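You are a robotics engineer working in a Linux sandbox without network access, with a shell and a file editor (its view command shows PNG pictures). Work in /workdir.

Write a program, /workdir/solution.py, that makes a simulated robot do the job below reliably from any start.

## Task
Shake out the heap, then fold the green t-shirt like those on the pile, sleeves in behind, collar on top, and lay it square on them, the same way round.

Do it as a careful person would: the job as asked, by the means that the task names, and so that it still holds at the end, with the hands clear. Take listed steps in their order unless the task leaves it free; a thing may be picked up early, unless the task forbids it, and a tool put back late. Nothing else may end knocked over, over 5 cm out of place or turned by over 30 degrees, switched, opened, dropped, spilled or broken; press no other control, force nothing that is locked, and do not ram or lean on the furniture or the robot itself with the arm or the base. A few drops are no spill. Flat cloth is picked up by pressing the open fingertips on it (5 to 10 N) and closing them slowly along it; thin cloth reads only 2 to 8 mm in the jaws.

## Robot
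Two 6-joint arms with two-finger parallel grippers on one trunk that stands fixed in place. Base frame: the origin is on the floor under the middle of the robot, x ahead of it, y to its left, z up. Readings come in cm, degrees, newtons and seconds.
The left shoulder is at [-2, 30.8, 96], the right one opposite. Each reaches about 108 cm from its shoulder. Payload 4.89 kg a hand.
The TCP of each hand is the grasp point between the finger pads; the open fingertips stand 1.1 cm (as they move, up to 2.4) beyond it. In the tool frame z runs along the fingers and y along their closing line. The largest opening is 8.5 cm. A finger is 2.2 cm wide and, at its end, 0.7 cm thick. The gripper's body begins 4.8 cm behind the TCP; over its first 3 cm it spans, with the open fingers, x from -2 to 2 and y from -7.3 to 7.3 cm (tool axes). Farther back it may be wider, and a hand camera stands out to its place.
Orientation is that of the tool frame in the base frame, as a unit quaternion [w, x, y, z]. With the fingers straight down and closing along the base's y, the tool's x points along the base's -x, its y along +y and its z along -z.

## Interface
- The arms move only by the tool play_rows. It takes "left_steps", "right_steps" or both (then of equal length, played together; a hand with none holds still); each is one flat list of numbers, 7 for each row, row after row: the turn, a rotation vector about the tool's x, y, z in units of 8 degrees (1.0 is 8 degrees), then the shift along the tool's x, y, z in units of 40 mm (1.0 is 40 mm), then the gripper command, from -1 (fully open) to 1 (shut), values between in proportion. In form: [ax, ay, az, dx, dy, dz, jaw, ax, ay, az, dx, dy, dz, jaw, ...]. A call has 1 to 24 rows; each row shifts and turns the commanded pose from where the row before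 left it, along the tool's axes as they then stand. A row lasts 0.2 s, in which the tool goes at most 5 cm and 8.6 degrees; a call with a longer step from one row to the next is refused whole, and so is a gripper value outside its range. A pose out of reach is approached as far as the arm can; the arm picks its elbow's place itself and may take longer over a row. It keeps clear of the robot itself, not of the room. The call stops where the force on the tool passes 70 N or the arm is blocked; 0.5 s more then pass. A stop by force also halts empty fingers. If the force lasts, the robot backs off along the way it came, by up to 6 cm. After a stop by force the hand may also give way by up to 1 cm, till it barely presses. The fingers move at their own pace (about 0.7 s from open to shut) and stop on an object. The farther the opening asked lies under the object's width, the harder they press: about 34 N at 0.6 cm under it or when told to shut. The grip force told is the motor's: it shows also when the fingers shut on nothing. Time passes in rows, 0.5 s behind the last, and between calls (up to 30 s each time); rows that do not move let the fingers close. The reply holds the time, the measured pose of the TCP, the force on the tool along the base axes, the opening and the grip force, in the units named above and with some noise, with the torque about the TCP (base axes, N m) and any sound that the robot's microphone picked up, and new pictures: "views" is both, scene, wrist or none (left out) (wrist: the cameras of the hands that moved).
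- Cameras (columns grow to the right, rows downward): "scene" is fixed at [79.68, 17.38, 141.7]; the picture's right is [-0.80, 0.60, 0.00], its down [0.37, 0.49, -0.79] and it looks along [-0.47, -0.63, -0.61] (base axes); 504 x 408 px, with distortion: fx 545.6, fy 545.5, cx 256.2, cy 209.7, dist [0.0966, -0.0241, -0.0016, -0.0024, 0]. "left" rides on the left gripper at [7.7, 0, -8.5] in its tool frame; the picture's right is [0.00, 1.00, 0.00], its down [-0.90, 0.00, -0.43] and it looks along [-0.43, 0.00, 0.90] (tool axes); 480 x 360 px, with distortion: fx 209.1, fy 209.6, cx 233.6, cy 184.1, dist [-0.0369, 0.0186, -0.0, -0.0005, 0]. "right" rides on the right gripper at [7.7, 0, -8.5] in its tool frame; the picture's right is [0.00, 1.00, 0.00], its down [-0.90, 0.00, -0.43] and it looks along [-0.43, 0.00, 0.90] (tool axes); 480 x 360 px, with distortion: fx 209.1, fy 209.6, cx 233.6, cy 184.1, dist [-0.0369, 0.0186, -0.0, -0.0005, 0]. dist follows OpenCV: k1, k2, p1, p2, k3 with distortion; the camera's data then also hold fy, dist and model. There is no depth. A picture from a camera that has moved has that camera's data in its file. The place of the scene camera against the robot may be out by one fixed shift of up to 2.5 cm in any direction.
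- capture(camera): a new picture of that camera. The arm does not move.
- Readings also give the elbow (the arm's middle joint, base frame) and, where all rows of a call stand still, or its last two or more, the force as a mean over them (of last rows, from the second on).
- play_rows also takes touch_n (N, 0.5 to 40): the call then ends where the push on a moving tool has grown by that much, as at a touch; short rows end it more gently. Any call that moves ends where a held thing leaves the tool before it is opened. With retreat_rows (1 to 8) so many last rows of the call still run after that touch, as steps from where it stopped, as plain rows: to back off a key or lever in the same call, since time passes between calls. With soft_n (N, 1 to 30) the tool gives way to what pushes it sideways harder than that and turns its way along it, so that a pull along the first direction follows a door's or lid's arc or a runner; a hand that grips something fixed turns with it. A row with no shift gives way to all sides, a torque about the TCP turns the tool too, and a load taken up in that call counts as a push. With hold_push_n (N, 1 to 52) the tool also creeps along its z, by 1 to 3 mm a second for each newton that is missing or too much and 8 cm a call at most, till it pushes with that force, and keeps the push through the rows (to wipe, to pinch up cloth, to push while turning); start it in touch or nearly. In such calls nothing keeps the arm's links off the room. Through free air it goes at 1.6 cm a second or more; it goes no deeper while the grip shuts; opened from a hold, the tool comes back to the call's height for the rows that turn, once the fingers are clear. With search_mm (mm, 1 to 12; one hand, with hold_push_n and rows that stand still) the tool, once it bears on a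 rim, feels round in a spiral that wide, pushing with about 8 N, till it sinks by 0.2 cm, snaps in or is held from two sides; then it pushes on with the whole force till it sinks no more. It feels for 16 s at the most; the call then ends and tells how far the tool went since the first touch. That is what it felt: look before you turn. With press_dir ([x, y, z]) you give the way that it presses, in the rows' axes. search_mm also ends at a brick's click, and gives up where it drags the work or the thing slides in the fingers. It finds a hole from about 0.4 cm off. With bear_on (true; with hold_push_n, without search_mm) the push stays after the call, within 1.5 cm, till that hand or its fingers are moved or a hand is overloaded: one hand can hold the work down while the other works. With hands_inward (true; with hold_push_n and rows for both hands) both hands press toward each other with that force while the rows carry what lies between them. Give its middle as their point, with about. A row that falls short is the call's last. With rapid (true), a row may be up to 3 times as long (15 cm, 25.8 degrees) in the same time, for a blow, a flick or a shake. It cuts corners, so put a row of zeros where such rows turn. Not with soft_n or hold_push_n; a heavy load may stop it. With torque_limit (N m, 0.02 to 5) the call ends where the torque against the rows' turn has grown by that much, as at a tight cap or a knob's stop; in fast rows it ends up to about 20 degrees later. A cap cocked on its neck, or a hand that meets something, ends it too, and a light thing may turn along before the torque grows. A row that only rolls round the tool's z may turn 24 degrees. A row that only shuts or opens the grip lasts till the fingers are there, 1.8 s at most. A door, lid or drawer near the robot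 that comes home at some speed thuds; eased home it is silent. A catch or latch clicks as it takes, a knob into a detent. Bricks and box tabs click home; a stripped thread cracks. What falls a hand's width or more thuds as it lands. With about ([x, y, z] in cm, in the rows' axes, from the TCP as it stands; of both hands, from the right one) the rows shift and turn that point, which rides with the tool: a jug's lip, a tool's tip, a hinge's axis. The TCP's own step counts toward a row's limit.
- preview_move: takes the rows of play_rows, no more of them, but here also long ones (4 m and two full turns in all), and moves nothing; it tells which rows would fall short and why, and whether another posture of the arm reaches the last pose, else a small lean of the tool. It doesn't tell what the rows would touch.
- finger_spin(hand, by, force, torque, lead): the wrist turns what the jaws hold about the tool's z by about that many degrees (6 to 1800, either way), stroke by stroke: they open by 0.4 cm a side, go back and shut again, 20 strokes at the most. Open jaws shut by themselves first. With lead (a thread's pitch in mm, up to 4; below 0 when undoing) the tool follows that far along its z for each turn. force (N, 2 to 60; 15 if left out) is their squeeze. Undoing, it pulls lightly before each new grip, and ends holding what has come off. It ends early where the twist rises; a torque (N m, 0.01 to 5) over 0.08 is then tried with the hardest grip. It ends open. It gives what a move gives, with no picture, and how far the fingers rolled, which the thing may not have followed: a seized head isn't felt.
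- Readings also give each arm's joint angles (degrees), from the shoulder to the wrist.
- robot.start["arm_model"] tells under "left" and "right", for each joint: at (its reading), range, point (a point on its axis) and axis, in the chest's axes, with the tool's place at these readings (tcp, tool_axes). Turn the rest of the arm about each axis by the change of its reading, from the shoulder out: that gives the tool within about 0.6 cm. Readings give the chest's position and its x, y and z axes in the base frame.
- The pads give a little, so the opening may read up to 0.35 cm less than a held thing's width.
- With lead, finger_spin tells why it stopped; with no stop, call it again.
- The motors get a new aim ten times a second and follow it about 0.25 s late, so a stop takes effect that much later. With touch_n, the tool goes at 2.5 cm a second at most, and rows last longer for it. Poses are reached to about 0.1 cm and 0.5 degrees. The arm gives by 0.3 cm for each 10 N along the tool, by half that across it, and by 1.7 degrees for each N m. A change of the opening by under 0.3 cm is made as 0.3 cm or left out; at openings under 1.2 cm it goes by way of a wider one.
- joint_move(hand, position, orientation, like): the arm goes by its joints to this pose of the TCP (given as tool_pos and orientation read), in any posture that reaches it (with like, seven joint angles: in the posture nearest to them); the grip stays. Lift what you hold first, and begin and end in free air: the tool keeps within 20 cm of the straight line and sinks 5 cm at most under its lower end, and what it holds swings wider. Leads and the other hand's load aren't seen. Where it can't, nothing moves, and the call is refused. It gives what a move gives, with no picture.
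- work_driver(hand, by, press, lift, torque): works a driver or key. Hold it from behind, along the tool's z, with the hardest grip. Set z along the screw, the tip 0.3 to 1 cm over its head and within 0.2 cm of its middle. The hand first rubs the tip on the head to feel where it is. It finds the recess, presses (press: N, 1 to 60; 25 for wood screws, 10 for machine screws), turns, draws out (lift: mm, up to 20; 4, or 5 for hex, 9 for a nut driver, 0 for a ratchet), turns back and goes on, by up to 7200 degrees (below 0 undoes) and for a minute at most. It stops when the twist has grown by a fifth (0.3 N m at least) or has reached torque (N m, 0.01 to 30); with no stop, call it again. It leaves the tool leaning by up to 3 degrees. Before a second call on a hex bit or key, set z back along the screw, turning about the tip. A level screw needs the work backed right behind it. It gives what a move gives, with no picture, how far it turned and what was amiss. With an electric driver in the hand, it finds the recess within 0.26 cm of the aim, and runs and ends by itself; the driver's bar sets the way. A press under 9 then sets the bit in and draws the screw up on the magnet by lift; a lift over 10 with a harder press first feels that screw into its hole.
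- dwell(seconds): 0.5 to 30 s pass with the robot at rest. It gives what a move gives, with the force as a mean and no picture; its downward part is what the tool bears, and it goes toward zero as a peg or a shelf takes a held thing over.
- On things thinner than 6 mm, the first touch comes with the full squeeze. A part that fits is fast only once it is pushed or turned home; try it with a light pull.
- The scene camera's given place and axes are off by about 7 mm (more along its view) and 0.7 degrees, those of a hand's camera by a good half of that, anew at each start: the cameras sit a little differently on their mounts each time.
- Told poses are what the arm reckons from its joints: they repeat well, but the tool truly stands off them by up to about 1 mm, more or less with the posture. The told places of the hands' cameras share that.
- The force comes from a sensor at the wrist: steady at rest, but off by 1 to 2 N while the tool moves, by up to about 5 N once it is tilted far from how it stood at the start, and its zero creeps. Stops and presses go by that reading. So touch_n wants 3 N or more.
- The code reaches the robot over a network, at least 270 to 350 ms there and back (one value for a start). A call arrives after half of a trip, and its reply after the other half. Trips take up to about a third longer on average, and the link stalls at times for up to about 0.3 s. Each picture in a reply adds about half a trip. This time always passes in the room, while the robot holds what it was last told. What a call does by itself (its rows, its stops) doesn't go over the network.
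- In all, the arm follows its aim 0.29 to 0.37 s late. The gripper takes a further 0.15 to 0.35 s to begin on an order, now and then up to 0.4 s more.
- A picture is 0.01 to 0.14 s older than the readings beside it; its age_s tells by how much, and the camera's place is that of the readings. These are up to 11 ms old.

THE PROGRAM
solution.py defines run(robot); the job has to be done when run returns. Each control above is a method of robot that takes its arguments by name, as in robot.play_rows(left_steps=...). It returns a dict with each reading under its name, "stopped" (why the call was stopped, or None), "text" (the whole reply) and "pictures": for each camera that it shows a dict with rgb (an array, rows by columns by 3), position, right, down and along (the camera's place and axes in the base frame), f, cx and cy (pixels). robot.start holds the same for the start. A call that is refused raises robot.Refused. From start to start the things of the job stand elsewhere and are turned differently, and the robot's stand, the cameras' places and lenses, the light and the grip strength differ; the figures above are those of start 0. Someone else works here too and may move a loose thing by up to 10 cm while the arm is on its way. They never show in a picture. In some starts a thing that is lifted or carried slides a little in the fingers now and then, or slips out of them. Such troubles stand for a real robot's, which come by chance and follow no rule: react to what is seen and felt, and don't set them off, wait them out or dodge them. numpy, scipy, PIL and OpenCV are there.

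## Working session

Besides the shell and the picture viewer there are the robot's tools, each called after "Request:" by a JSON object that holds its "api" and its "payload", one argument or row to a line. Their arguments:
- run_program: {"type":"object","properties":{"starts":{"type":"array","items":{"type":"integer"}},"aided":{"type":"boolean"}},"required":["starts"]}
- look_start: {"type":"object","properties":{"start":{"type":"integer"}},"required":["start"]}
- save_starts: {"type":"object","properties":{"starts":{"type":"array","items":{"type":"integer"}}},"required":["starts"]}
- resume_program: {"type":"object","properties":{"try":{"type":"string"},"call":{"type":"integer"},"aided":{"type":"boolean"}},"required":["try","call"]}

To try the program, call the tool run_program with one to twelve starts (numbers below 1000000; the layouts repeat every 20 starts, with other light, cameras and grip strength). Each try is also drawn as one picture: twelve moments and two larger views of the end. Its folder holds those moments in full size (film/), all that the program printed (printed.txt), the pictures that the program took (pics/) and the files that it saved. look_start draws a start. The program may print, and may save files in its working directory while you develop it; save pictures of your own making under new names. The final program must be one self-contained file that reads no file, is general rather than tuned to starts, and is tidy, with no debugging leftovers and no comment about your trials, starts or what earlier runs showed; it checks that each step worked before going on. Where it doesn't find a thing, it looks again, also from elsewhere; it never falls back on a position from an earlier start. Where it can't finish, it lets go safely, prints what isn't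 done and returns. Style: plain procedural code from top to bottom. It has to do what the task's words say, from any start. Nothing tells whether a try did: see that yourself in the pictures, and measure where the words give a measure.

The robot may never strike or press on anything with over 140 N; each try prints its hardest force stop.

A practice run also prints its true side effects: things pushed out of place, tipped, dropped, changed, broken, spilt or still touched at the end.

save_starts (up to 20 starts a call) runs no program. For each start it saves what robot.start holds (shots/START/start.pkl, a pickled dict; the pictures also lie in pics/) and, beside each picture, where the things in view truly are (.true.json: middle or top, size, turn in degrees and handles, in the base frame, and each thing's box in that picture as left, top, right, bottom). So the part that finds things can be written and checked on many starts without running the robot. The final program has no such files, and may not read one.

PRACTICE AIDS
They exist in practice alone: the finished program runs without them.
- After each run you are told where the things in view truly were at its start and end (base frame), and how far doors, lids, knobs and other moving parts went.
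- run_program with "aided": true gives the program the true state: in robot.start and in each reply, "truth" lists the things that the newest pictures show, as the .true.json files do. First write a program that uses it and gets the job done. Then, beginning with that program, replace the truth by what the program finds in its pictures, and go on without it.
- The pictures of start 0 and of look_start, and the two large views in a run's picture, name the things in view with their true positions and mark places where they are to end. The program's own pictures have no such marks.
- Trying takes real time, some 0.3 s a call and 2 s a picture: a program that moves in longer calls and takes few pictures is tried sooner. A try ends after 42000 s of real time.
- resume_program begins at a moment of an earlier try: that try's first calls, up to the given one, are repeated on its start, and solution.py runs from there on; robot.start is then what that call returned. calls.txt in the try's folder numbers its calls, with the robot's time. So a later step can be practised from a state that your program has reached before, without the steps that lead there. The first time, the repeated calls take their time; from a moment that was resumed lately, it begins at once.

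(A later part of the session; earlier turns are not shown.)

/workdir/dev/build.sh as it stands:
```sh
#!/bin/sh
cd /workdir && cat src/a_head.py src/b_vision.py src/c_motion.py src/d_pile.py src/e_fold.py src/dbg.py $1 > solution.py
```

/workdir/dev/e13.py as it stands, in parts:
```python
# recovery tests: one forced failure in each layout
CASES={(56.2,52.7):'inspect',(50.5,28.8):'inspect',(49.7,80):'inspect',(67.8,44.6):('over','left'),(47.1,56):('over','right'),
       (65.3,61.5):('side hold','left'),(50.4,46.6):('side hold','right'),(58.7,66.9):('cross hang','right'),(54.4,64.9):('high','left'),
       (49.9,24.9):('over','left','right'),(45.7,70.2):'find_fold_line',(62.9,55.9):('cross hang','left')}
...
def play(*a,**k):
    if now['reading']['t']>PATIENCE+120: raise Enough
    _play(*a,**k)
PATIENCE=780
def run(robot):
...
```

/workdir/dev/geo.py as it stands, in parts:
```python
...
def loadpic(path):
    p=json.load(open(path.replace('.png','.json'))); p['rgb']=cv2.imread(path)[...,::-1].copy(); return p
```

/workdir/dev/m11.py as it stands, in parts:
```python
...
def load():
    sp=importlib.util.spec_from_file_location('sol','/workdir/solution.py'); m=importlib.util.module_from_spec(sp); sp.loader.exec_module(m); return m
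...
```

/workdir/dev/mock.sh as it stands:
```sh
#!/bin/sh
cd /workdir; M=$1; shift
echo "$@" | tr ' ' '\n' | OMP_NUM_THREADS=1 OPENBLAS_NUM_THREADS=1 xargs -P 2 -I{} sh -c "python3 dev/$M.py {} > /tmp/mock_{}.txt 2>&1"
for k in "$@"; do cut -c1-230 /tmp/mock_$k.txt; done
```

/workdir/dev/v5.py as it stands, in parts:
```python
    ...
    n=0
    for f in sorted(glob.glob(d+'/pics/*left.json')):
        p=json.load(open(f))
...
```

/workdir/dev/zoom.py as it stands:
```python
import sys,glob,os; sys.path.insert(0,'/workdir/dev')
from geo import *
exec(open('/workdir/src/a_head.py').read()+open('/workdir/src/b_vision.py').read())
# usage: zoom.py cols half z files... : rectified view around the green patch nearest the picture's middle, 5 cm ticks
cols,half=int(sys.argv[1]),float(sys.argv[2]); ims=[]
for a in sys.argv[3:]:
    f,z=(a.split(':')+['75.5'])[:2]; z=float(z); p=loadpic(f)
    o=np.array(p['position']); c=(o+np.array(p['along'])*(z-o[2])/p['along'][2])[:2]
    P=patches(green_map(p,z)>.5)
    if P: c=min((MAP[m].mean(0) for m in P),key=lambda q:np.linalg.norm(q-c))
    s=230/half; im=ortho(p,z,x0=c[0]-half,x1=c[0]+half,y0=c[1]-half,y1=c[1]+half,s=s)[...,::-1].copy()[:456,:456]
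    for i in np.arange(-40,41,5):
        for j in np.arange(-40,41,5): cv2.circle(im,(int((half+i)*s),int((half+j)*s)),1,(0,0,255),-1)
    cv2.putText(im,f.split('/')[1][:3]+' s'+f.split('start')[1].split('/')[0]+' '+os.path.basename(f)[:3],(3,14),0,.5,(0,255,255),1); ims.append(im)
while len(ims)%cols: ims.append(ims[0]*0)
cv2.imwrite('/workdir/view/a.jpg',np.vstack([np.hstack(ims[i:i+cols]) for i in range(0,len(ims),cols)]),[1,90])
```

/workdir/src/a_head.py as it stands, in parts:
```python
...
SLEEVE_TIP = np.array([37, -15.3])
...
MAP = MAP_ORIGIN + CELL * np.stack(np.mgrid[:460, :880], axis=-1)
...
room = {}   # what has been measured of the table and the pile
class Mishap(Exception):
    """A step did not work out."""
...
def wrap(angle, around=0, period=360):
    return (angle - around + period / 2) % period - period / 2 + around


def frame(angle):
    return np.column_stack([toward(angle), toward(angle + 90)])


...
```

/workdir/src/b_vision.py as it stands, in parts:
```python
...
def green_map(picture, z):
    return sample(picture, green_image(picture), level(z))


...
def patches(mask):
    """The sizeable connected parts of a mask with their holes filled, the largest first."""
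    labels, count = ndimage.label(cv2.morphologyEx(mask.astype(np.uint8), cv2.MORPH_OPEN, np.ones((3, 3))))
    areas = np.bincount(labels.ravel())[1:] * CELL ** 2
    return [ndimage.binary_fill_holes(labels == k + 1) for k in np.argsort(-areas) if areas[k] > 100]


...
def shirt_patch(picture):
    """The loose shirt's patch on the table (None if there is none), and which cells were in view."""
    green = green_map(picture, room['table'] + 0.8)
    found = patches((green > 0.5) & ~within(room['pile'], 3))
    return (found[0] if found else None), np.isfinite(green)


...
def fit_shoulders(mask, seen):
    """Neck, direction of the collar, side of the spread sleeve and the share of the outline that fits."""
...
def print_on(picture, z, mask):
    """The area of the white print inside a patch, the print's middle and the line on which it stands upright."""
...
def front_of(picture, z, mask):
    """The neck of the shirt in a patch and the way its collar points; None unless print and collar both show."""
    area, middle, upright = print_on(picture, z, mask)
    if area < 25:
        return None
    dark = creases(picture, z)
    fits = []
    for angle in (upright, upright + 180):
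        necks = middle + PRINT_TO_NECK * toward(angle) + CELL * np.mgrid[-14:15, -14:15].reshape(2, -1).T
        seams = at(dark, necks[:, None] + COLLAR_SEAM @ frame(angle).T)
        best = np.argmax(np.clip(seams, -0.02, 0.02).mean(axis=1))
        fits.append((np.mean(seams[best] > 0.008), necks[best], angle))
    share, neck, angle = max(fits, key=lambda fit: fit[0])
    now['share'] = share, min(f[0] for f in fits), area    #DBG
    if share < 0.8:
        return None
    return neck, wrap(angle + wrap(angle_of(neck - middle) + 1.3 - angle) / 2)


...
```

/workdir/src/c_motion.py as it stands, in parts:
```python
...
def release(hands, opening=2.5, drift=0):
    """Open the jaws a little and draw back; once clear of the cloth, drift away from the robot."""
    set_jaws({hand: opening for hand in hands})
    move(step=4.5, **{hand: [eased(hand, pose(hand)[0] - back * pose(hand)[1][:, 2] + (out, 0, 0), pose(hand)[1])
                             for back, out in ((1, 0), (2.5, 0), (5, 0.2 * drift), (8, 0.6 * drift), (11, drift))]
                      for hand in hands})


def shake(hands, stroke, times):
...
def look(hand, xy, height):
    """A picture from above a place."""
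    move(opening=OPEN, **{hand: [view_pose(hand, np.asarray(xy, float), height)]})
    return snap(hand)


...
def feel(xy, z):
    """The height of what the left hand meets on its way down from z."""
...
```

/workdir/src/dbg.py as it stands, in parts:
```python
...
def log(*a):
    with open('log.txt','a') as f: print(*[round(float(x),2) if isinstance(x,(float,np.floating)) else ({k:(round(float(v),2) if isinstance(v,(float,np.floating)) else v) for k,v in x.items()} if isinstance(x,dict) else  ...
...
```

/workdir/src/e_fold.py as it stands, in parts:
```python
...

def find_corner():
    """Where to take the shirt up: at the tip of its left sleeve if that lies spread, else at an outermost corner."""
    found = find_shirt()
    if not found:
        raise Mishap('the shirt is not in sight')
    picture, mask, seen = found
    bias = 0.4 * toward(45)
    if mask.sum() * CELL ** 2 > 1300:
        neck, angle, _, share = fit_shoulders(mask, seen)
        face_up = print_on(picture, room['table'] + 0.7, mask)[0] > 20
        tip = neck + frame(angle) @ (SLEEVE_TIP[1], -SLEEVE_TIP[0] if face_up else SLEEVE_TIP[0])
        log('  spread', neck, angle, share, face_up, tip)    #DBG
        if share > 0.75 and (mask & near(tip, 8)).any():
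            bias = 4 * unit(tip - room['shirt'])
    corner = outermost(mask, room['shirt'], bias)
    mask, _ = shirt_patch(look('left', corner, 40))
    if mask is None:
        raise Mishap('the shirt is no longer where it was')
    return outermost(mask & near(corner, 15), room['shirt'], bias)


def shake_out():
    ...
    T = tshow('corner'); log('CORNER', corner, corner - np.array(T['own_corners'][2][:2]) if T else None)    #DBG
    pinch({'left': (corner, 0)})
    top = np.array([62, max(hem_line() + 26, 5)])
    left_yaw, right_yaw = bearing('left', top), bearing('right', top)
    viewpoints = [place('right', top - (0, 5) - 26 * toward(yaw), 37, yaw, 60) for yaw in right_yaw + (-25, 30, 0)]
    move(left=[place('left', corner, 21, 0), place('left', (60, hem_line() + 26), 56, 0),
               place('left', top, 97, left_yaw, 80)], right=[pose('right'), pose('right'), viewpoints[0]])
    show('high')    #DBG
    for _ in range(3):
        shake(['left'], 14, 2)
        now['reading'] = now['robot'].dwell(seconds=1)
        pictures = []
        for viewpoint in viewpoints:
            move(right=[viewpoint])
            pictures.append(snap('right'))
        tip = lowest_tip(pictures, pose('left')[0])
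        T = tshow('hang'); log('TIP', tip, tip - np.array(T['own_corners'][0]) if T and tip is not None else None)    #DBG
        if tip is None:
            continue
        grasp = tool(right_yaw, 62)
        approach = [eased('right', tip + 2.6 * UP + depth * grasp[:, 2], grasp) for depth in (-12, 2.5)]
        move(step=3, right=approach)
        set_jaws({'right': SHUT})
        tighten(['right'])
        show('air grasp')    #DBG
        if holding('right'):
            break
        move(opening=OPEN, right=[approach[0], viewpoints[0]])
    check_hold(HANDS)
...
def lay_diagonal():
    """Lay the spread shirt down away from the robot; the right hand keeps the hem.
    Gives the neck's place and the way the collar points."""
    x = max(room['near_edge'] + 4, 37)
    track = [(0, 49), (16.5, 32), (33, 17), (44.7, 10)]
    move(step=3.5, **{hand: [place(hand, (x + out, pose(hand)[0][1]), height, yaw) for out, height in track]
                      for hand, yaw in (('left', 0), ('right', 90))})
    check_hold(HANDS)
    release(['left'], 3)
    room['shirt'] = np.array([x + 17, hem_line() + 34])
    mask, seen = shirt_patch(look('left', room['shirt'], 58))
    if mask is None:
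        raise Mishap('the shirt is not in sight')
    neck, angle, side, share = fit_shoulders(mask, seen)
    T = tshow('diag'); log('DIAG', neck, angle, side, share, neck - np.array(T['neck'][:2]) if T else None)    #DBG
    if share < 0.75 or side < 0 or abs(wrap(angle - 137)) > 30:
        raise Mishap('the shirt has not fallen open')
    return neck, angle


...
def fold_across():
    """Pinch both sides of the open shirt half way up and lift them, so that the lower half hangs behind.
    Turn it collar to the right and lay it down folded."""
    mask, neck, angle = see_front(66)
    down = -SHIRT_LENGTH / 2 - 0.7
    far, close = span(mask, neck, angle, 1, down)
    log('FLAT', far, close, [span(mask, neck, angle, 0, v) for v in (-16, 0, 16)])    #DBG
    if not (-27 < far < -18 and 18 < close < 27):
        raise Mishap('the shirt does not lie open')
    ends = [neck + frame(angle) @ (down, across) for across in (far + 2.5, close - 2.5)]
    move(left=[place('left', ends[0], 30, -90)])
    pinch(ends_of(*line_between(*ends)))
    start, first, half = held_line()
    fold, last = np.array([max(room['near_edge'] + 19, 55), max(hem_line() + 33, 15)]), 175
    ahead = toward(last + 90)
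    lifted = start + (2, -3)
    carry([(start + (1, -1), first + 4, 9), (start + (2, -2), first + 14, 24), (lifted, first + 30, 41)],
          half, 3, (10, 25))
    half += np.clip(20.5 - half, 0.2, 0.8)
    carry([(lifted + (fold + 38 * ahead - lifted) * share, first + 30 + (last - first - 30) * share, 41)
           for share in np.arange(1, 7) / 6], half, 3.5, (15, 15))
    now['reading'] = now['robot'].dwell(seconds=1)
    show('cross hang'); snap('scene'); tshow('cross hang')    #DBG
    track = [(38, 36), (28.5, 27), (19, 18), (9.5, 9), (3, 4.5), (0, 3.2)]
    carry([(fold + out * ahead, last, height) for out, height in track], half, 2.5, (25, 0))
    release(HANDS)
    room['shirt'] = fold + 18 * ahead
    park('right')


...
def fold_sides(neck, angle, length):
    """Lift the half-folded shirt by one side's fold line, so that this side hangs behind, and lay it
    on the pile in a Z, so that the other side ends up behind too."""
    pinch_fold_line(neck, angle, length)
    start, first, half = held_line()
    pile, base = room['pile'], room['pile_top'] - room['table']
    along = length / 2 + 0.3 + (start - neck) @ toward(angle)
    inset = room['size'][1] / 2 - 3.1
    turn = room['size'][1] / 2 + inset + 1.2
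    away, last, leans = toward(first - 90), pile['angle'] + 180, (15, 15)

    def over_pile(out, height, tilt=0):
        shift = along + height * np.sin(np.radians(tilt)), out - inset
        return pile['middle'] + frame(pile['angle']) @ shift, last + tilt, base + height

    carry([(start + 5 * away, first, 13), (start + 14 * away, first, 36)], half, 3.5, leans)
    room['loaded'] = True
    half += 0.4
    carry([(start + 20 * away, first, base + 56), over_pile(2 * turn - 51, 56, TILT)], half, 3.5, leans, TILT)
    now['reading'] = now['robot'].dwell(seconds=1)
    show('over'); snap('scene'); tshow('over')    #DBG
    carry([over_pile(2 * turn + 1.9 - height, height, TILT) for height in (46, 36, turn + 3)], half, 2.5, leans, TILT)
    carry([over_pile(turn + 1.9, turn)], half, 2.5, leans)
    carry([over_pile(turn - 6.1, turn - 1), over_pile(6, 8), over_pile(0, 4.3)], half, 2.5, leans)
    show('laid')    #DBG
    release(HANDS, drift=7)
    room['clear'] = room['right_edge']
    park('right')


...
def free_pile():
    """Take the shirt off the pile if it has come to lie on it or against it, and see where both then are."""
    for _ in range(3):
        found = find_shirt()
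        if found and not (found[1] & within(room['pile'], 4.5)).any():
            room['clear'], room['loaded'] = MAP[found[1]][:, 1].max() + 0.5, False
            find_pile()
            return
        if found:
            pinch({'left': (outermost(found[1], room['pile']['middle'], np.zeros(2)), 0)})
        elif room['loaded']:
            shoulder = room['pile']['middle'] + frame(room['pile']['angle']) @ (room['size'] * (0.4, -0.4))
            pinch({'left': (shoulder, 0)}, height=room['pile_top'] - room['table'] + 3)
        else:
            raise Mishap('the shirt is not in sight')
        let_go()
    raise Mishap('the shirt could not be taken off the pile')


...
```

```bash
cd /workdir; for d in runs/021_* runs/023_*; do s=${d##*start}; grep -E "^   neck" $d/log.txt | sed "s/^/$s /" | cut -c1-200; done; grep -h "^FRONT\|^STACK" runs/02[13]_*/log.txt | grep -oE "\(np.float64\([0-9.]+\), np.float64\([0-9.]+\), np.float[0-9]+\([0-9.]+\)\)" | sed 's/np.float..//g' | awk -F'[(),]+' '{printf "%.2f/%.2f/%.0f ", $2,$4,$6}'; echo; cat dev/v10.py dev/stk.py dev/half.py
```

```text
100    neck [-0.21 -0.92] turn -1.73 out [ 0.31 -0.43] [0.94 1.6 ] rough 1.88
121    neck [-0.29 -0.39] turn -0.85 out [-0.63 -0.13] [0.97 1.69] rough 0.0
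148    neck [ 0.53 -0.54] turn -1.73 out [0.12 0.19] [1.35 2.24] rough 1.25
172    neck [ 0.09 -0.79] turn -2.56 out [-0.36 -0.85] [1.99 1.85] rough 13.62
193    neck [ 0.48 -0.82] turn -1.7 out [-1.16 -0.31] [1.35 1.73] rough 0.38
214    neck [ 0.26 -0.15] turn -0.54 out [-1.48 -0.09] [0.92 2.17] rough 1.25
239    neck [-0.5  -0.52] turn -1.42 out [-0.61 -0.6 ] [0.71 1.85] rough 0.19
244    neck [ 0.87 -1.08] turn -3.68 out [-0.03 -0.53] [1.72 1.76] rough 0.0
267    neck [-0.23 -0.17] turn -1.28 out [-1.4  -0.82] [1.01 1.8 ] rough 0.88
295    neck [ 0.39 -0.18] turn -0.08 out [-1.61 -0.18] [1.97 2.1 ] rough 2.75
311    neck [ 0.15 -1.28] turn -4.65 out [ 0.16 -0.87] [2.12 2.52] rough 1.38
322    neck [ 0.01 -0.5 ] turn -0.14 out [-0.35 -0.62] [1.47 1.89] rough 0.88
404    neck [ 0.06 -0.93] turn -2.35 out [ 0.15 -0.43] [1.4  0.03] rough 0.06
420    neck [-0.03 -0.26] turn -0.25 out [-0.49 -0.25] [1.43 0.97] rough 0.06
443    neck [0.37 0.17] turn -0.88 out [-0.78 -0.53] [1.75 1.5 ] rough 4.12
473    neck [ 0.14 -0.1 ] turn -0.68 out [-0.05  0.11] [1.53 1.18] rough 0.12
570    neck [ 0.09 -0.98] turn -1.69 out [-0.63 -1.01] [ 0.07 -0.5 ] rough 2.56
622    neck [-0.55 -0.33] turn 0.29 out [-0.55 -0.08] [0.79 0.59] rough 0.12
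1.00/0.38/51 1.00/0.23/50 0.95/0.35/50 1.00/0.47/62 1.00/0.05/56 1.00/0.17/53 1.00/0.30/50 1.00/0.10/50 0.90/0.35/50 1.00/0.25/47 1.00/0.40/47 1.00/0.42/46 0.97/0.42/47 1.00/0.42/46 0.95/0.30/45 1.00/0.23/50 1.00/0.35/52 0.95/0.28/49 0.97/0.40/53 0.97/0.20/52 0.97/0.33/51 1.00/0.33/54 0.97/0.25/54 0.95/0.28/54 1.00/0.40/37 1.00/0.45/38 0.97/0.20/37 1.00/0.33/50 1.00/0.35/49 1.00/0.25/49 0.97/0.42/56 0.97/0.20/57 1.00/0.23/54 1.00/0.38/44 1.00/0.25/48 0.97/0.23/47 1.00/0.35/51 1.00/0.10/52 0.93/0.25/51 1.00/0.35/48 1.00/0.33/51 0.97/0.28/48 1.00/0.45/52 1.00/0.30/53 0.97/0.23/51 1.00/0.33/56 0.97/0.20/52 0.90/0.35/45 0.97/0.25/50 1.00/0.33/51 0.97/0.33/53 0.97/0.38/48 0.95/0.40/50 0.95/0.28/53 0.95/0.28/53 0.93/0.30/53 0.93/0.30/53 0.95/0.30/53 0.95/0.30/53 0.97/0.50/58 0.95/0.05/59 0.95/0.28/62 0.95/0.28/62 0.95/0.28/57 0.95/0.28/57 1.00/0.38/52 0.93/0.28/55 0.93/0.28/55 0.95/0.28/55 0.95/0.28/55 0.95/0.28/55 0.95/0.28/55 0.95/0.40/56 0.97/0.30/58 0.85/0.23/56 1.00/0.40/46 1.00/0.20/49 1.00/0.45/48 1.00/0.25/47 1.00/0.42/47 1.00/0.00/48 1.00/0.35/50 1.00/0.38/45 1.00/0.05/48 1.00/0.28/51 
import sys,glob,os,re,json,ast; sys.path.insert(0,'/workdir/dev')
from geo import *
exec(open('/workdir/src/a_head.py').read()+open('/workdir/src/b_vision.py').read())
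np.set_printoptions(precision=1,suppress=True,linewidth=200,sign=' ')
R=[]
for d in sys.argv[1:]:
    fs=[f for f in sorted(glob.glob(d+'/pics/*_left.json')) if 'true' not in f]; H=[json.load(open(f))['position'][2]-74 for f in fs]
    ks=[k for k in range(len(fs)) if abs(H[k]-56)<.6]
    k=ks[-1]; top=78.8
    p=loadpic(fs[k-1][:-4]+'png'); o=np.array(p['position'][:2])
    m=min(patches(green_map(p,top-1)>.5),key=lambda m:np.linalg.norm(MAP[m].mean(0)-o)); b=box_of(m,-90); f=front_of(p,top,m)
    q=loadpic(fs[k][:-4]+'png'); z=top+2; s=patches((green_map(q,z-1)>.5)&within(b,15))[0]; g=front_of(q,z,s)
    def ed(m):
        lat=np.array([span(m,b['middle'],b['angle'],1,u) for u in (-13,-6,0,6,12)]); al=np.array([span(m,b['middle'],b['angle'],0,v) for v in (-11,0,11)])
        return np.concatenate([-lat[:,0],lat[:,1],-al[:,0],al[:,1]])
    e0,e1=ed(m),ed(s); n=(g[0]-f[0])@frame(b['angle']); r=np.concatenate([e1-e0,n]); R.append(r)
    print('%-14s'%d[5:],'near',r[:5],'far',r[5:10],'fold',r[10:13],'top',r[13:16],'neck',n,'pile w %.1f'%(e0[2]+e0[7]))
for nm,r in (('mean',np.mean(R,0)),('sd',np.std(R,0)),('max',np.max(R,0))): print('%-14s'%nm,'near',r[:5],'far',r[5:10],'fold',r[10:13],'top',r[13:16],'neck',r[16:])
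print('pile',e0)
import sys,glob,os,json
top=[];side=[]
for d in sys.argv[1:]:
    fs=[f for f in sorted(glob.glob(d+'/pics/*_left.json')) if 'true' not in f]; H=[json.load(open(f))['position'][2]-74 for f in fs]
    for k in range(len(fs)-1):
        if abs(H[k]-56)<.6 and abs(H[k+1]-28)<.6: top.append(fs[k][:-4]+'png:80.5'); side.append(fs[k+1][:-4]+'png')
os.system('python3 dev/zoom.py 4 24 '+' '.join(top)); os.system('python3 dev/mont.py view/b.jpg 4 1 '+' '.join(side))
import sys,glob,os,json
top=[]
for d in sys.argv[1:]:
    fs=[f for f in sorted(glob.glob(d+'/pics/*_left.json')) if 'true' not in f]; H=[json.load(open(f))['position'][2]-74 for f in fs]
    k=[k for k in range(1,len(fs)) if abs(H[k]-56)<.6 and abs(H[k-1]-66)<.6]
    top+=[fs[j][:-4]+'png' for j in k]
os.system('python3 dev/zoom.py 4 30 '+' '.join(top))
```

```bash
cd /workdir; cat > dev/v12.py <<'EOF'
import sys,glob,os,json; sys.path.insert(0,'/workdir/dev')
from geo import *
exec(open('/workdir/src/a_head.py').read()+open('/workdir/src/b_vision.py').read())
# print area on the diagonal lays
for d in sys.argv[1:]:
    out=[]
    for f in sorted(glob.glob(d+'/pics/*left.json')):
        p=json.load(open(f))
        if abs(p['position'][2]-74-58)>.9: continue
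        pic=loadpic(f[:-5]+'.png'); P=patches((green_map(pic,74.8)>.5))
        if not P: continue
        c=np.array(p['position'][:2]); m=min(P,key=lambda m:np.linalg.norm(MAP[m].mean(0)-c))
        neck,ang,side,share=fit_shoulders(m,np.isfinite(green_map(pic,74.8)))
        out.append(f"{os.path.basename(f)[:3]}: a{ang:.0f} s{side} {share:.2f} print {print_on(pic,74.7,m)[0]:.0f} area {m.sum()/16:.0f}")
    print(d,' | '.join(out),flush=True)
EOF
python3 dev/v12.py runs/021_* runs/023_*
```

```text
runs/021_start100 079: a136 s1 1.00 print 49 area 1969
runs/021_start121 080: a137 s1 1.00 print 56 area 2063
runs/021_start148 078: a136 s1 1.00 print 51 area 2002
runs/021_start172 080: a137 s1 1.00 print 47 area 2075
runs/021_start193 083: a135 s1 1.00 print 47 area 1915
runs/021_start214 079: a134 s1 1.00 print 50 area 2058
runs/021_start239 080: a138 s1 1.00 print 53 area 2088
runs/021_start244 078: a139 s1 1.00 print 54 area 1938
runs/021_start267 075: a139 s1 1.00 print 39 area 2088
runs/021_start295 082: a137 s1 1.00 print 49 area 1911
runs/021_start311 070: a139 s1 1.00 print 57 area 2141
runs/021_start322 075: a137 s1 1.00 print 47 area 2053
runs/023_start404 086: a138 s1 1.00 print 51 area 1999
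runs/023_start420 084: a136 s1 1.00 print 48 area 1985
runs/023_start443 082: a134 s1 1.00 print 52 area 2126
runs/023_start473 083: a139 s1 1.00 print 53 area 1980 | 187: a121 s1 0.77 print 0 area 1334 | 237: a139 s1 1.00 print 30 area 2076
runs/023_start489 085: a137 s1 1.00 print 50 area 2012 | 188: a233 s-1 0.64 print 8 area 861 | 227: a137 s1 0.84 print 0 area 1877 | 241: a94 s-1 0.99 print 0 area 3042 | 277: a138 s1 1.00 print 0 area 2099 | 293: a94 s-1 0.96 print 0 area 3054 | 330: a138 s1 1.00 print 0 area 2057 | 344: a93 s-1 0.98 print 0 area 3037
runs/023_start516 071: a138 s1 1.00 print 60 area 2044 | 126: a241 s-1 0.85 print 0 area 1284 | 167: a143 s1 1.00 print 0 area 1752 | 272: a115 s1 0.51 print 0 area 614 | 310: a130 s1 0.85 print 0 area 2004 | 324: a95 s-1 0.89 print 0 area 2938
runs/023_start538 080: a134 s1 1.00 print 52 area 2077 | 136: a162 s-1 0.77 print 0 area 1700 | 180: a331 s1 0.59 print 0 area 1179 | 222: a250 s-1 0.60 print 0 area 943 | 264: a220 s-1 0.95 print 23 area 2057 | 303: a136 s1 1.00 print 0 area 2126 | 317: a95 s-1 0.93 print 0 area 2989 | 355: a153 s1 0.65 print 0 area 1941
runs/023_start546 080: a135 s1 1.00 print 52 area 2110 | 209: a115 s1 0.66 print 0 area 1519 | 248: a133 s1 1.00 print 0 area 2005 | 265: a91 s-1 0.95 print 0 area 2835 | 301: a136 s1 1.00 print 0 area 2053 | 315: a95 s-1 0.96 print 0 area 2986 | 351: a138 s1 1.00 print 0 area 2059 | 364: a92 s-1 0.90 print 0 area 3026
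runs/023_start570 158: a136 s1 0.93 print 57 area 1945
runs/023_start585 072: a137 s1 1.00 print 44 area 1956 | 187: a-0 s1 0.58 print 0 area 1565 | 229: a186 s1 0.58 print 0 area 1264 | 269: a106 s1 0.64 print 0 area 1169 | 308: a333 s1 0.74 print 0 area 1248
runs/023_start611 074: a137 s1 1.00 print 48 area 2039 | 145: a121 s1 0.66 print 0 area 1564 | 186: a251 s-1 0.62 print 0 area 985 | 275: a229 s-1 0.89 print 0 area 1688 | 313: a137 s1 1.00 print 26 area 2002
runs/023_start622 072: a135 s1 1.00 print 51 area 2099 | 145: a134 s1 0.70 print 0 area 1337 | 188: a138 s1 1.00 print 50 area 2088
```

```bash
cd /workdir; for s in 404 420 443 473 489 516 546 570 611 622; do echo == $s; grep -E "CASE|CORNER|TIP|DIAG|MISHAP|air grasp|CUT|END" runs/023_start$s/log.txt | awk '/^air/{print "   air", $2,$3, "rgap", $(NF-4); next} /^MISHAP/{sub(/\|.*/,""); print; next} {print substr($0,1,70)}' | tail -n +5 | tr '\n' ';'; echo; done
```

```text
== 404
DIAG [52.89 22.41] 138.06 1 1.0 [0.79 0.61];MISHAP fold_shirt: forced t 345.6 ;MISHAP free_pile: the fingers closed on nothing t 375.7 ;MISHAP free_pile: the fingers closed on nothing t 407.6 ;MISHAP free_pile: the fingers closed on nothing t 439.7 ;MISHAP free_pile: the fingers closed on nothing t 471.5 ;MISHAP free_pile: the fingers closed on nothing t 506.0 ;MISHAP free_pile: the fingers closed on nothing t 540.8 ;MISHAP free_pile: the fingers closed on nothing t 574.2 ;END t 641.0 | l [47.95, 62.04, 115.96] F[1.6, -0.5, 0.0] gap 8.53 g 0.;
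== 420
DIAG [53.07 15.28] 136.43 1 1.0 [1.47 0.18];MISHAP fold_shirt: forced t 350.6 ;MISHAP free_pile: the fingers closed on nothing t 380.0 ;MISHAP free_pile: the fingers closed on nothing t 412.9 ;MISHAP free_pile: the fingers closed on nothing t 446.4 ;MISHAP free_pile: the fingers closed on nothing t 479.9 ;MISHAP free_pile: the fingers closed on nothing t 512.9 ;MISHAP free_pile: the fingers closed on nothing t 546.4 ;MISHAP free_pile: the fingers closed on nothing t 580.1 ;END t 637.9 | l [47.98, 62.04, 116.09] F[0.1, -0.4, 0.2] gap 8.53 g 0.;
== 443
DIAG [51.3  48.41] 134.21 1 1.0 [ 0.2  -0.39];MISHAP fold_shirt: forced t 339.1 ;MISHAP free_pile: the fingers closed on nothing t 370.9 ;MISHAP free_pile: the fingers closed on nothing t 404.8 ;MISHAP free_pile: the fingers closed on nothing t 436.8 ;MISHAP free_pile: the fingers closed on nothing t 468.7 ;MISHAP free_pile: the fingers closed on nothing t 500.5 ;MISHAP free_pile: the fingers closed on nothing t 532.6 ;MISHAP free_pile: the fingers closed on nothing t 564.7 ;END t 639.9 | l [47.94, 62.0, 115.97] F[0.5, -0.2, -0.1] gap 8.53 g 0.;
== 473
DIAG [58.61 14.52] 138.76 1 1.0 [0.61 0.32];MISHAP fold_shirt: forced slip t 332.2 ;CORNER [73.56 11.84] [12.56 11.54];TIP [68.43  4.25 98.39] [0.33 0.55 0.39];   air grasp t rgap 0.21;DIAG [77.13 22.94] 121.13 1 0.8 [0.63 0.54];MISHAP fold_shirt: the shirt does not lie open t 488.9 ;CORNER [91.71 15.19] [-0.39 -0.41];TIP [62.13 -2.26 90.89] [0.13 0.44 0.39];   air grasp t rgap 0.23;DIAG [57.28 12.35] 139.34 1 1.0 [0.48 0.45];END t 803.4 | l [47.96, 61.94, 115.8] F[1.2, 0.0, -0.5] gap 8.53 g 0.1;
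== 489
DIAG [52.32 22.93] 137.37 1 1.0 [0.42 0.23];MISHAP fold_shirt: forced slip t 318.6 ;CORNER [71.   7.5] [11.7 21.6];TIP [ 61.12   1.43 120.01] [-4.18  1.13 -3.19];   air grasp t rgap 0.24;DIAG [ 77.63 -19.06] 232.5 -1 0.64 [ 16.33 -22.96];MISHAP fold_shirt: the shirt has not fallen open t 436.9 ;CORNER [70.3 25.5] [ 9.7 37.8];TIP [64.38  6.42 96.01] [ -4.22  10.62 -23.59];   air grasp t rgap 0.19;DIAG [52.92 22.42] 137.22 1 0.84 [-0.08 -0.08];MISHAP fold_shirt: the shirt does not show its print and collar t 568.9 ;CORNER [89.91 29.53] [45.01 -0.37];TIP [71.52  0.26 90.51] [  5.52   2.96 -24.09];   air grasp t rgap 0.19;DIAG [51.39 20.67] 137.92 1 1.0 [0.69 0.27];MISHAP fold_shirt: the shirt does not show its print and collar t 704.3 ;CORNER [89.82 30.33] [44.62 -0.67];TIP [71.69  1.3  90.51] [  1.79  -0.7  -23.39];   air grasp t rgap 0.19;DIAG [51.4  20.57] 138.28 1 1.0 [0.5  0.17];MISHAP fold_shirt: the shirt does not show its print and collar t 826.6 ;CUT;
== 516
DIAG [57.04 31.21] 137.65 1 1.0 [ 0.34 -0.49];MISHAP fold_shirt: forced slip t 161.7 ;CORNER [75.38 26.44] [11.48 24.64];TIP [ 65.59   6.26 101.5 ] [  5.09  -6.04 -67.6 ];   air grasp t rgap 0.33;DIAG [ 76.   -19.21] 240.99 -1 0.85 [-0.2  -1.51];MISHAP fold_shirt: the shirt has not fallen open t 260.7 ;CORNER [79.22 29.  ] [-2.08  1.1 ];TIP [63.02 12.55 92.  ] [-0.78 -0.15  0.4 ];   air grasp t rgap 0.23;DIAG [59.48 27.59] 143.49 1 1.0 [-0.02 -0.21];MISHAP fold_shirt: the fingers closed on nothing t 525.3 ;CORNER [74.65  9.75] [16.85 14.35];TIP [ 60.77  10.43 119.  ] [-11.13   0.03  -5.2 ];   air grasp t rgap 0.26;DIAG [93.04 33.82] 114.6 1 0.51 [22.84 23.12];MISHAP fold_shirt: the shirt has not fallen open t 641.9 ;CORNER [74.83 30.33] [12.43 30.63];TIP [65.68 14.34 95.  ] [ -0.62  -0.46 -22.1 ];   air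 grasp t rgap 0.17;DIAG [56.2  33.96] 130.18 1 0.85 [-0.2  -0.84];MISHAP fold_shirt: the shirt does not show its print and collar t 783.9 ;MISHAP return_pile: the pile is not where it was t 847.0 ;CUT;
== 546
DIAG [52.6  33.06] 135.5 1 1.0 [0.3  0.06];MISHAP fold_shirt: forced slip t 229.9 ;CORNER [73.99 24.09] [15.59  8.39];TIP [ 60.36  -0.51 117.51] [ -3.44 -10.51  -1.99];   air grasp t rgap 0.0;TIP [ 60.37  -0.66 117.51] [ -3.43 -10.56  -1.89];   air grasp t rgap 0.0;TIP [ 60.36  -0.61 117.51] [ -3.44 -10.61  -1.99];   air grasp t rgap 0.0;MISHAP fold_shirt: the cloth is not in the fingers t 364.1 ;CORNER [73.18 25.3 ] [13.18  6.4 ];TIP [ 64.77   5.69 116.01] [-2.23 -8.61 -3.89];   air grasp t rgap 0.29;DIAG [64.53 42.57] 114.98 1 0.66 [ 0.63 32.47];MISHAP fold_shirt: the shirt has not fallen open t 457.5 ;CORNER [73.58 27.71] [21.28 19.11];TIP [63.68 15.75 97.01] [ -0.62   1.65 -21.59];   air grasp t rgap 0.17;DIAG [52.37 35.52] 132.93 1 1.0 [ 0.07 -0.48];MISHAP fold_shirt: the shirt does not show its print and collar t 605.9 ;CORNER [90.58 36.62] [43.18 -4.78];TIP [70.93  7.   93.51] [  4.93  -6.1  -22.09];   air grasp t rgap 0.36;DIAG [50.63 32.38] 136.34 1 1.0 [0.13 0.28];MISHAP fold_shirt: the shirt does not show its print and collar t 732.8 ;CORNER [92.89 39.57] [46.19 -0.83];TIP [72.35  8.34 93.01] [  4.45   1.64 -22.39];   air grasp t rgap 0.29;DIAG [50.3  30.74] 137.72 1 1.0 [0.2  0.24];MISHAP fold_shirt: the shirt does not show its print and collar t 863.7 ;CUT;
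== 570
TIP [ 55.99  10.34 116.49] [ -6.91 -12.86  -2.81];   air grasp t rgap 0.0;TIP [ 55.79  10.36 116.49] [ -7.21 -12.84  -2.91];   air grasp t rgap 0.0;TIP [ 55.8   10.45 116.49] [ -7.1  -12.85  -2.81];   air grasp t rgap 0.0;MISHAP fold_shirt: the cloth is not in the fingers t 218.6 ;CORNER [72.45 24.09] [0.15 9.39];TIP [ 56.5   17.15 102.49] [-0.7  -1.55 -0.01];   air grasp t rgap 0.23;DIAG [52.58 39.06] 136.32 1 0.93 [1.38 0.66];END t 563.9 | l [48.01, 62.12, 116.02] F[0.3, 0.2, 1.1] gap 8.5 g 0.1 ;
== 611
DIAG [52.55 41.68] 137.49 1 1.0 [0.95 0.28];MISHAP fold_shirt: forced t 241.6 ;CORNER [76.79 26.87] [46.29 14.17];TIP [ 58.96  25.31 108.99] [ -3.54  11.91 -37.91];   air grasp t rgap 0.22;DIAG [63.94 53.59] 121.25 1 0.65 [-0.66 36.39];MISHAP fold_shirt: the shirt has not fallen open t 322.0 ;CORNER [73.   28.82] [-0.1  -1.28];TIP [65.68 22.67 92.99] [ 1.08  0.77 -1.11];   air grasp t rgap 0.11;DIAG [ 79.1  -10.73] 250.67 -1 0.62 [ 10.   -37.93];MISHAP fold_shirt: the shirt has not fallen open t 420.6 ;CORNER [68.75 27.55] [ 0.95 12.35];TIP [60.87 22.87 89.99] [ -2.33   0.47 -81.01];   air grasp t rgap 0.0;TIP [60.67 22.3  89.99] [ -2.53  -0.1  -81.01];   air grasp t rgap 0.11;MISHAP fold_shirt: the cloth is not in the fingers t 532.7 ;CORNER [70.   25.57] [16.3  11.77];TIP [61.31 22.14 91.99] [ -0.99   0.04 -79.61];   air grasp t rgap 0.18;DIAG [59.32 -5.31] 228.63 -1 0.89 [1.12 0.19];MISHAP fold_shirt: the shirt has not fallen open t 639.4 ;CORNER [76.18 30.16] [-1.12 -1.24];TIP [68.64 13.49 91.99] [-0.06  1.29 -1.11];   air grasp t rgap 0.15;DIAG [52.69 41.01] 137.28 1 1.0 [0.49 0.21];CUT;
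== 622
DIAG [52.92 28.05] 135.5 1 1.0 [1.02 0.15];MISHAP fold_shirt: forced slip t 221.3 ;CORNER [74.78 24.5 ] [18.38 30.7 ];TIP [ 61.95   0.18 117.48] [  2.25  -7.42 -22.82];   air grasp t rgap 0.32;DIAG [62.76 36.87] 134.35 1 0.7 [ 0.06 31.67];MISHAP fold_shirt: the shirt has not fallen open t 323.7 ;CORNER [77.79 32.04] [ 0.79 -1.46];TIP [64.16 -1.45 91.98] [-0.04 -0.05 -0.02];   air grasp t rgap 0.16;DIAG [51.16 26.05] 137.62 1 1.0 [1.06 0.25];END t 678.3 | l [48.04, 62.1, 115.99] F[-0.2, 1.2, 0.0] gap 8.52 g 0.0;
```

```bash
cd /workdir; python3 - <<'EOF'
import glob,os,re,collections
R=collections.defaultdict(list)
for d in glob.glob('runs/*'):
    f=d+'/calls.txt'
    if os.path.exists(f):
        L=open(f).read().strip().split('\n')
        R[d[5:8]].append((os.path.getmtime(f),L[-1][:50]))
import time
for k in sorted(R): print(k,len(R[k]),time.strftime('%d %H:%M',time.gmtime(max(r[0] for r in R[k]))),R[k][0][1])
EOF
nproc; ls runs/023_start404; head -5 runs/023_start404/calls.txt; cat runs/023_start404/printed.txt | head
```

```text
003 1 01 00:00 7 22.4 s play_rows
004 3 01 00:00 9 32.0 s capture
005 12 01 00:00 1 3.5 s play_rows
006 10 01 00:00 18 54.6 s play_rows
007 11 01 00:00 18 58.6 s play_rows
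008 12 01 00:00 41 147.3 s play_rows
009 7 01 00:00 91 34.5 s preview_move
010 8 01 00:00 19 61.7 s play_rows
011 12 01 00:00 36 85.6 s play_rows
012 12 01 00:00 10 18.6 s play_rows
013 12 01 00:00 118 328.9 s play_rows
014 12 01 00:00 38 95.8 s play_rows
015 12 01 00:00 136 391.9 s play_rows
016 12 01 00:00 141 432.3 s play_rows
017 1 01 00:00 164 406.7 s capture
018 1 01 00:00 137 385.0 s capture
019 1 01 00:00 132 382.0 s capture
020 12 01 00:00 130 396.5 s play_rows
021 12 01 00:00 130 387.4 s play_rows
022 1 01 00:00 1 3.8 s play_rows
023 12 01 00:00 264 803.4 s play_rows
024 1 01 00:00 1 3.8 s play_rows
2
calls.txt
film
film.png
log.txt
pics
printed.txt
solution.py
1 3.9 s play_rows
2 4.2 s capture
3 4.7 s capture
4 7.5 s play_rows
5 7.9 s capture
The shirt is not folded neatly on the pile: the fingers closed on nothing.
```

```bash
cd /workdir; python3 - <<'EOF'
import re
p='src/e_fold.py'; s=open(p).read()
def rep(a,b):
    global s
    assert s.count(a)==1,(a,s.count(a)); s=s.replace(a,b)
rep("""        face_up = print_on(picture, room['table'] + 0.7, mask)[0] > 20
        tip = neck + frame(angle) @ (SLEEVE_TIP[1], -SLEEVE_TIP[0] if face_up else SLEEVE_TIP[0])
        log('  spread', neck, angle, share, face_up, tip)    #DBG
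""","""        tip = neck + frame(angle) @ (SLEEVE_TIP[1], SLEEVE_TIP[0] * lifting_side(picture, mask))
        log('  spread', neck, angle, share, lifting_side(picture, mask), tip)    #DBG
""")
rep('''def find_corner():
    """Where to take the shirt up: at the tip of its left sleeve if that lies spread, else at an outermost corner."""''',
'''def lifting_side(picture, mask):
    """The side of a lying shirt, 1 for left of its collar, with the sleeve from which it falls open print up."""
    return -1 if print_on(picture, room['table'] + 0.7, mask)[0] > 12 else 1


def find_corner():
    """Where to take the shirt up: at the tip of the fitting sleeve if it lies spread, else at an outermost corner."""''')
rep("""    for _ in range(3):
        shake(['left'], 14, 2)""","""    for deeper in (0, 4, 8):
        shake(['left'], 14, 2)""")
rep("for depth in (-12, 2.5)]","for depth in (-12, 2.5 + deeper)]")
rep("""    mask, seen = shirt_patch(look('left', room['shirt'], 58))
    if mask is None:
        raise Mishap('the shirt is not in sight')
    neck, angle, side, share = fit_shoulders(mask, seen)
""","""    picture = look('left', room['shirt'], 58)
    mask, seen = shirt_patch(picture)
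    if mask is None:
        raise Mishap('the shirt is not in sight')
    neck, angle, side, share = fit_shoulders(mask, seen)
""")
rep("""    if share < 0.75 or side < 0 or abs(wrap(angle - 137)) > 30:
""","""    if share > 0.75 and side == lifting_side(picture, mask):
        release(['right'], 3)
        raise Mishap('the shirt has fallen open the wrong way round')
    if share < 0.75 or side < 0 or abs(wrap(angle - 137)) > 30:
""")
rep("max(room['near_edge'] + 19, 55)","max(room['near_edge'] + 22.5, 55)")
rep("turn = room['size'][1] / 2 + inset + 1.2","turn = room['size'][1] / 2 + inset + 1.4")
rep("height=room['pile_top'] - room['table'] + 3)","height=feel(shoulder, room['pile_top'] + 12) - room['table'])")
open(p,'w').write(s)
p='src/b_vision.py'; s=open(p).read()
rep("    if share < 0.8:\n","    if share < 0.75:\n")
open(p,'w').write(s)
EOF
dev/build.sh; time dev/mock.sh m11 0 1 2 3 4 5 6 7 8 9 10 11 12 13 14 15 16 17 18 19
```

```text
  start 0 [('outcome', 987), ('fold_across', 870)] {'clear': ((3.8), 'camera', 'upper')}
0 t 344 102 [] 6
  start 1 [('outcome', 987), ('fold_across', 870)] {'clear': ((3.8), 'camera', 'upper')}
1 t 342 102 [] 6
  start 2 [('fold_across', 862), ('pinch', 448)] {'clear': ((2.0), 'elbow', 'hand')}
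  start 2 [('outcome', 987), ('fold_across', 870)] {'clear': ((3.4), 'hand', 'elbow')}
  start 2 [('outcome', 987), ('fold_across', 875)] {'clear': ((3.9), 'hand', 'elbow')}
2 t 351 106 [] 7
  start 3 [('fold_across', 862), ('pinch', 448)] {'clear': ((0.9), 'upper', 'w2')}
  start 3 [('outcome', 987), ('fold_sides', 941)] {'clear': ((2.9), 'shoulder', 'w2')}
  start 3 [('release', 463), ('set_jaws', 425)] {'clear': ((2.9), 'shoulder', 'w2')}
  start 3 [('fold_sides', 943), ('release', 464)] {'clear': ((3.6), 'upper', 'w2')}
3 t 364 109 [] 7
  start 4 [('outcome', 987), ('fold_across', 870)] {'clear': ((3.9), 'camera', 'upper')}
4 t 352 107 [] 7
  start 5 [('outcome', 987), ('fold_across', 870)] {'clear': ((3.8), 'camera', 'upper')}
5 t 341 100 [] 6
  start 6 [('fold_across', 862), ('pinch', 448)] {'clear': ((3.5), 'upper', 'hand')}
6 t 351 106 [] 7
  start 7 [('fold_across', 862), ('pinch', 448)] {'clear': ((3.6), 'upper', 'hand')}
7 t 322 97 [] 5
  start 8 [('fold_across', 862), ('pinch', 448)] {'clear': ((3.1), 'upper', 'hand')}
8 t 332 99 [] 5
  start 9 [('outcome', 987), ('lay_flat', 833)] {'wall': ((1.8), 'left', 'fingers')}
  start 9 [('outcome', 987), ('fold_across', 870)] {'clear': ((3.8), 'camera', 'upper')}
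  start 9 [('measure_pile', 558), ('look', 495)] {'left j6': (-173, ([ 61.,  81., 108.]))}
9 t 343 103 [] 6
  start 10 [('fold_across', 862), ('pinch', 448)] {'clear': ((2.9), 'upper', 'hand')}
10 t 321 97 [] 5
  start 11 [('outcome', 987), ('lay_flat', 833)] {'wall': ((1.6), 'right', 'fingers')}
  start 11 [('fold_across', 862), ('pinch', 448)] {'clear': ((2.7), 'upper', 'w2')}
  start 11 [('outcome', 987), ('fold_sides', 941)] {'clear': ((3.3), 'shoulder', 'knuckles')}
  start 11 [('release', 463), ('set_jaws', 425)] {'clear': ((3.3), 'shoulder', 'knuckles')}
  start 11 [('fold_sides', 943), ('release', 464)] {'clear': ((2.0), 'shoulder', 'knuckles')}
11 t 325 97 [] 5
  start 12 [('outcome', 987), ('fold_across', 870)] {'clear': ((3.8), 'camera', 'upper')}
12 t 342 101 [] 6
  start 13 [('outcome', 987), ('fold_across', 870)] {'clear': ((3.2), 'hand', 'elbow')}
  start 13 [('outcome', 987), ('fold_across', 875)] {'clear': ((3.6), 'hand', 'elbow')}
13 t 339 102 [] 6
  start 14 [('outcome', 987), ('lay_flat', 833)] {'wall': ((1.7), 'right', 'fingers')}
  start 14 [('outcome', 987), ('fold_across', 870)] {'clear': ((3.7), 'camera', 'upper')}
  start 14 [('outcome', 987), ('fold_across', 875)] {'clear': ((4.0), 'camera', 'upper')}
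14 t 339 102 [] 6
  start 15 [('fold_across', 862), ('pinch', 448)] {'clear': ((3.6), 'upper', 'hand')}
15 t 344 103 [] 6
  start 16 [('fold_across', 862), ('pinch', 448)] {'clear': ((1.0), 'elbow', 'hand')}
  start 16 [('outcome', 987), ('fold_across', 875)] {'clear': ((3.9), 'knuckles', 'elbow')}
16 t 356 107 [] 7
The shirt is not folded neatly on the pile: there is no room to spread the shirt.
17 t 120 32 ['MISHAP fold_shirt: there is no room to spread the shirt t 37.5 | l [48.0, 62.0, 116.0] F[0', 'MISHAP fold_shirt: there is no room to spread the shirt t 45.5 | l [60.41, 91.05, 119.14] ', 'MISHAP fold_shirt: there is 
  start 18 [('outcome', 987), ('fold_across', 870)] {'clear': ((3.8), 'camera', 'upper')}
18 t 358 107 [] 7
  start 19 [('outcome', 987), ('lay_flat', 833)] {'wall': ((1.7), 'right', 'fingers')}
  start 19 [('fold_across', 862), ('pinch', 448)] {'clear': ((3.7), 'upper', 'hand')}
19 t 340 102 [] 6
real	0m37.633s
user	1m9.447s
sys	0m3.835s
```

```bash
cd /workdir; sed -e "s/(50.5,28.8):'inspect'/(50.5,28.8):('side hold','left')/" -e "s/(65.3,61.5):('side hold','left')/(65.3,61.5):'inspect'/" -e "s/^PATIENCE=780/PATIENCE=900/" -e "s/PATIENCE+120/PATIENCE+150/" dev/e13.py > dev/e14.py; diff dev/e13.py dev/e14.py
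cat > dev/final.sh <<'EOF'
#!/bin/sh
cd /workdir && cat src/a_head.py src/b_vision.py src/c_motion.py src/d_pile.py src/e_fold.py | grep -v '#DBG' > ${1:-solution.py}
EOF
chmod +x dev/final.sh; dev/final.sh old/clean_025.py; python3 -m pyflakes old/clean_025.py 2>&1 | head; wc old/clean_025.py; awk 'length>120{print FILENAME": "FNR": "length}' old/clean_025.py
FAIL="fold_sides:12" dev/mock.sh m11 0 | tail -3;  FAIL="inspect:1" dev/mock.sh m11 4 16| grep -v clear; dev/build.sh dev/e14.py; python3 -c "
import ast;ast.parse(open('/workdir/solution.py').read())"
```

```text
3,4c3,4
< CASES={(56.2,52.7):'inspect',(50.5,28.8):'inspect',(49.7,80):'inspect',(67.8,44.6):('over','left'),(47.1,56):('over','right'),
<        (65.3,61.5):('side hold','left'),(50.4,46.6):('side hold','right'),(58.7,66.9):('cross hang','right'),(54.4,64.9):('high','left'),
---
> CASES={(56.2,52.7):'inspect',(50.5,28.8):('side hold','left'),(49.7,80):'inspect',(67.8,44.6):('over','left'),(47.1,56):('over','right'),
>        (65.3,61.5):'inspect',(50.4,46.6):('side hold','right'),(58.7,66.9):('cross hang','right'),(54.4,64.9):('high','left'),
26c26
<     if now['reading']['t']>PATIENCE+120: raise Enough
---
>     if now['reading']['t']>PATIENCE+150: raise Enough
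28c28
< PATIENCE=780
---
> PATIENCE=900
python3.13: No module named pyflakes
 1038  6443 48808 old/clean_025.py
old/clean_025.py: 811: 121
  start 0 [('outcome', 987), ('fold_across', 870)] {'clear': ((3.8), 'camera', 'upper')}
0 t 344 102 [] 6
   injected in inspect
4 t 619 189 ['MISHAP fold_shirt: injected in inspect t 287.2 | l [58.18, 39.17, 120.3] F[0.0, 0.0, 0.0] '] 9
   injected in inspect
16 t 612 185 ['MISHAP fold_shirt: injected in inspect t 289.2 | l [61.37, 43.63, 120.29] F[0.0, 0.0, 0.0]'] 8
```

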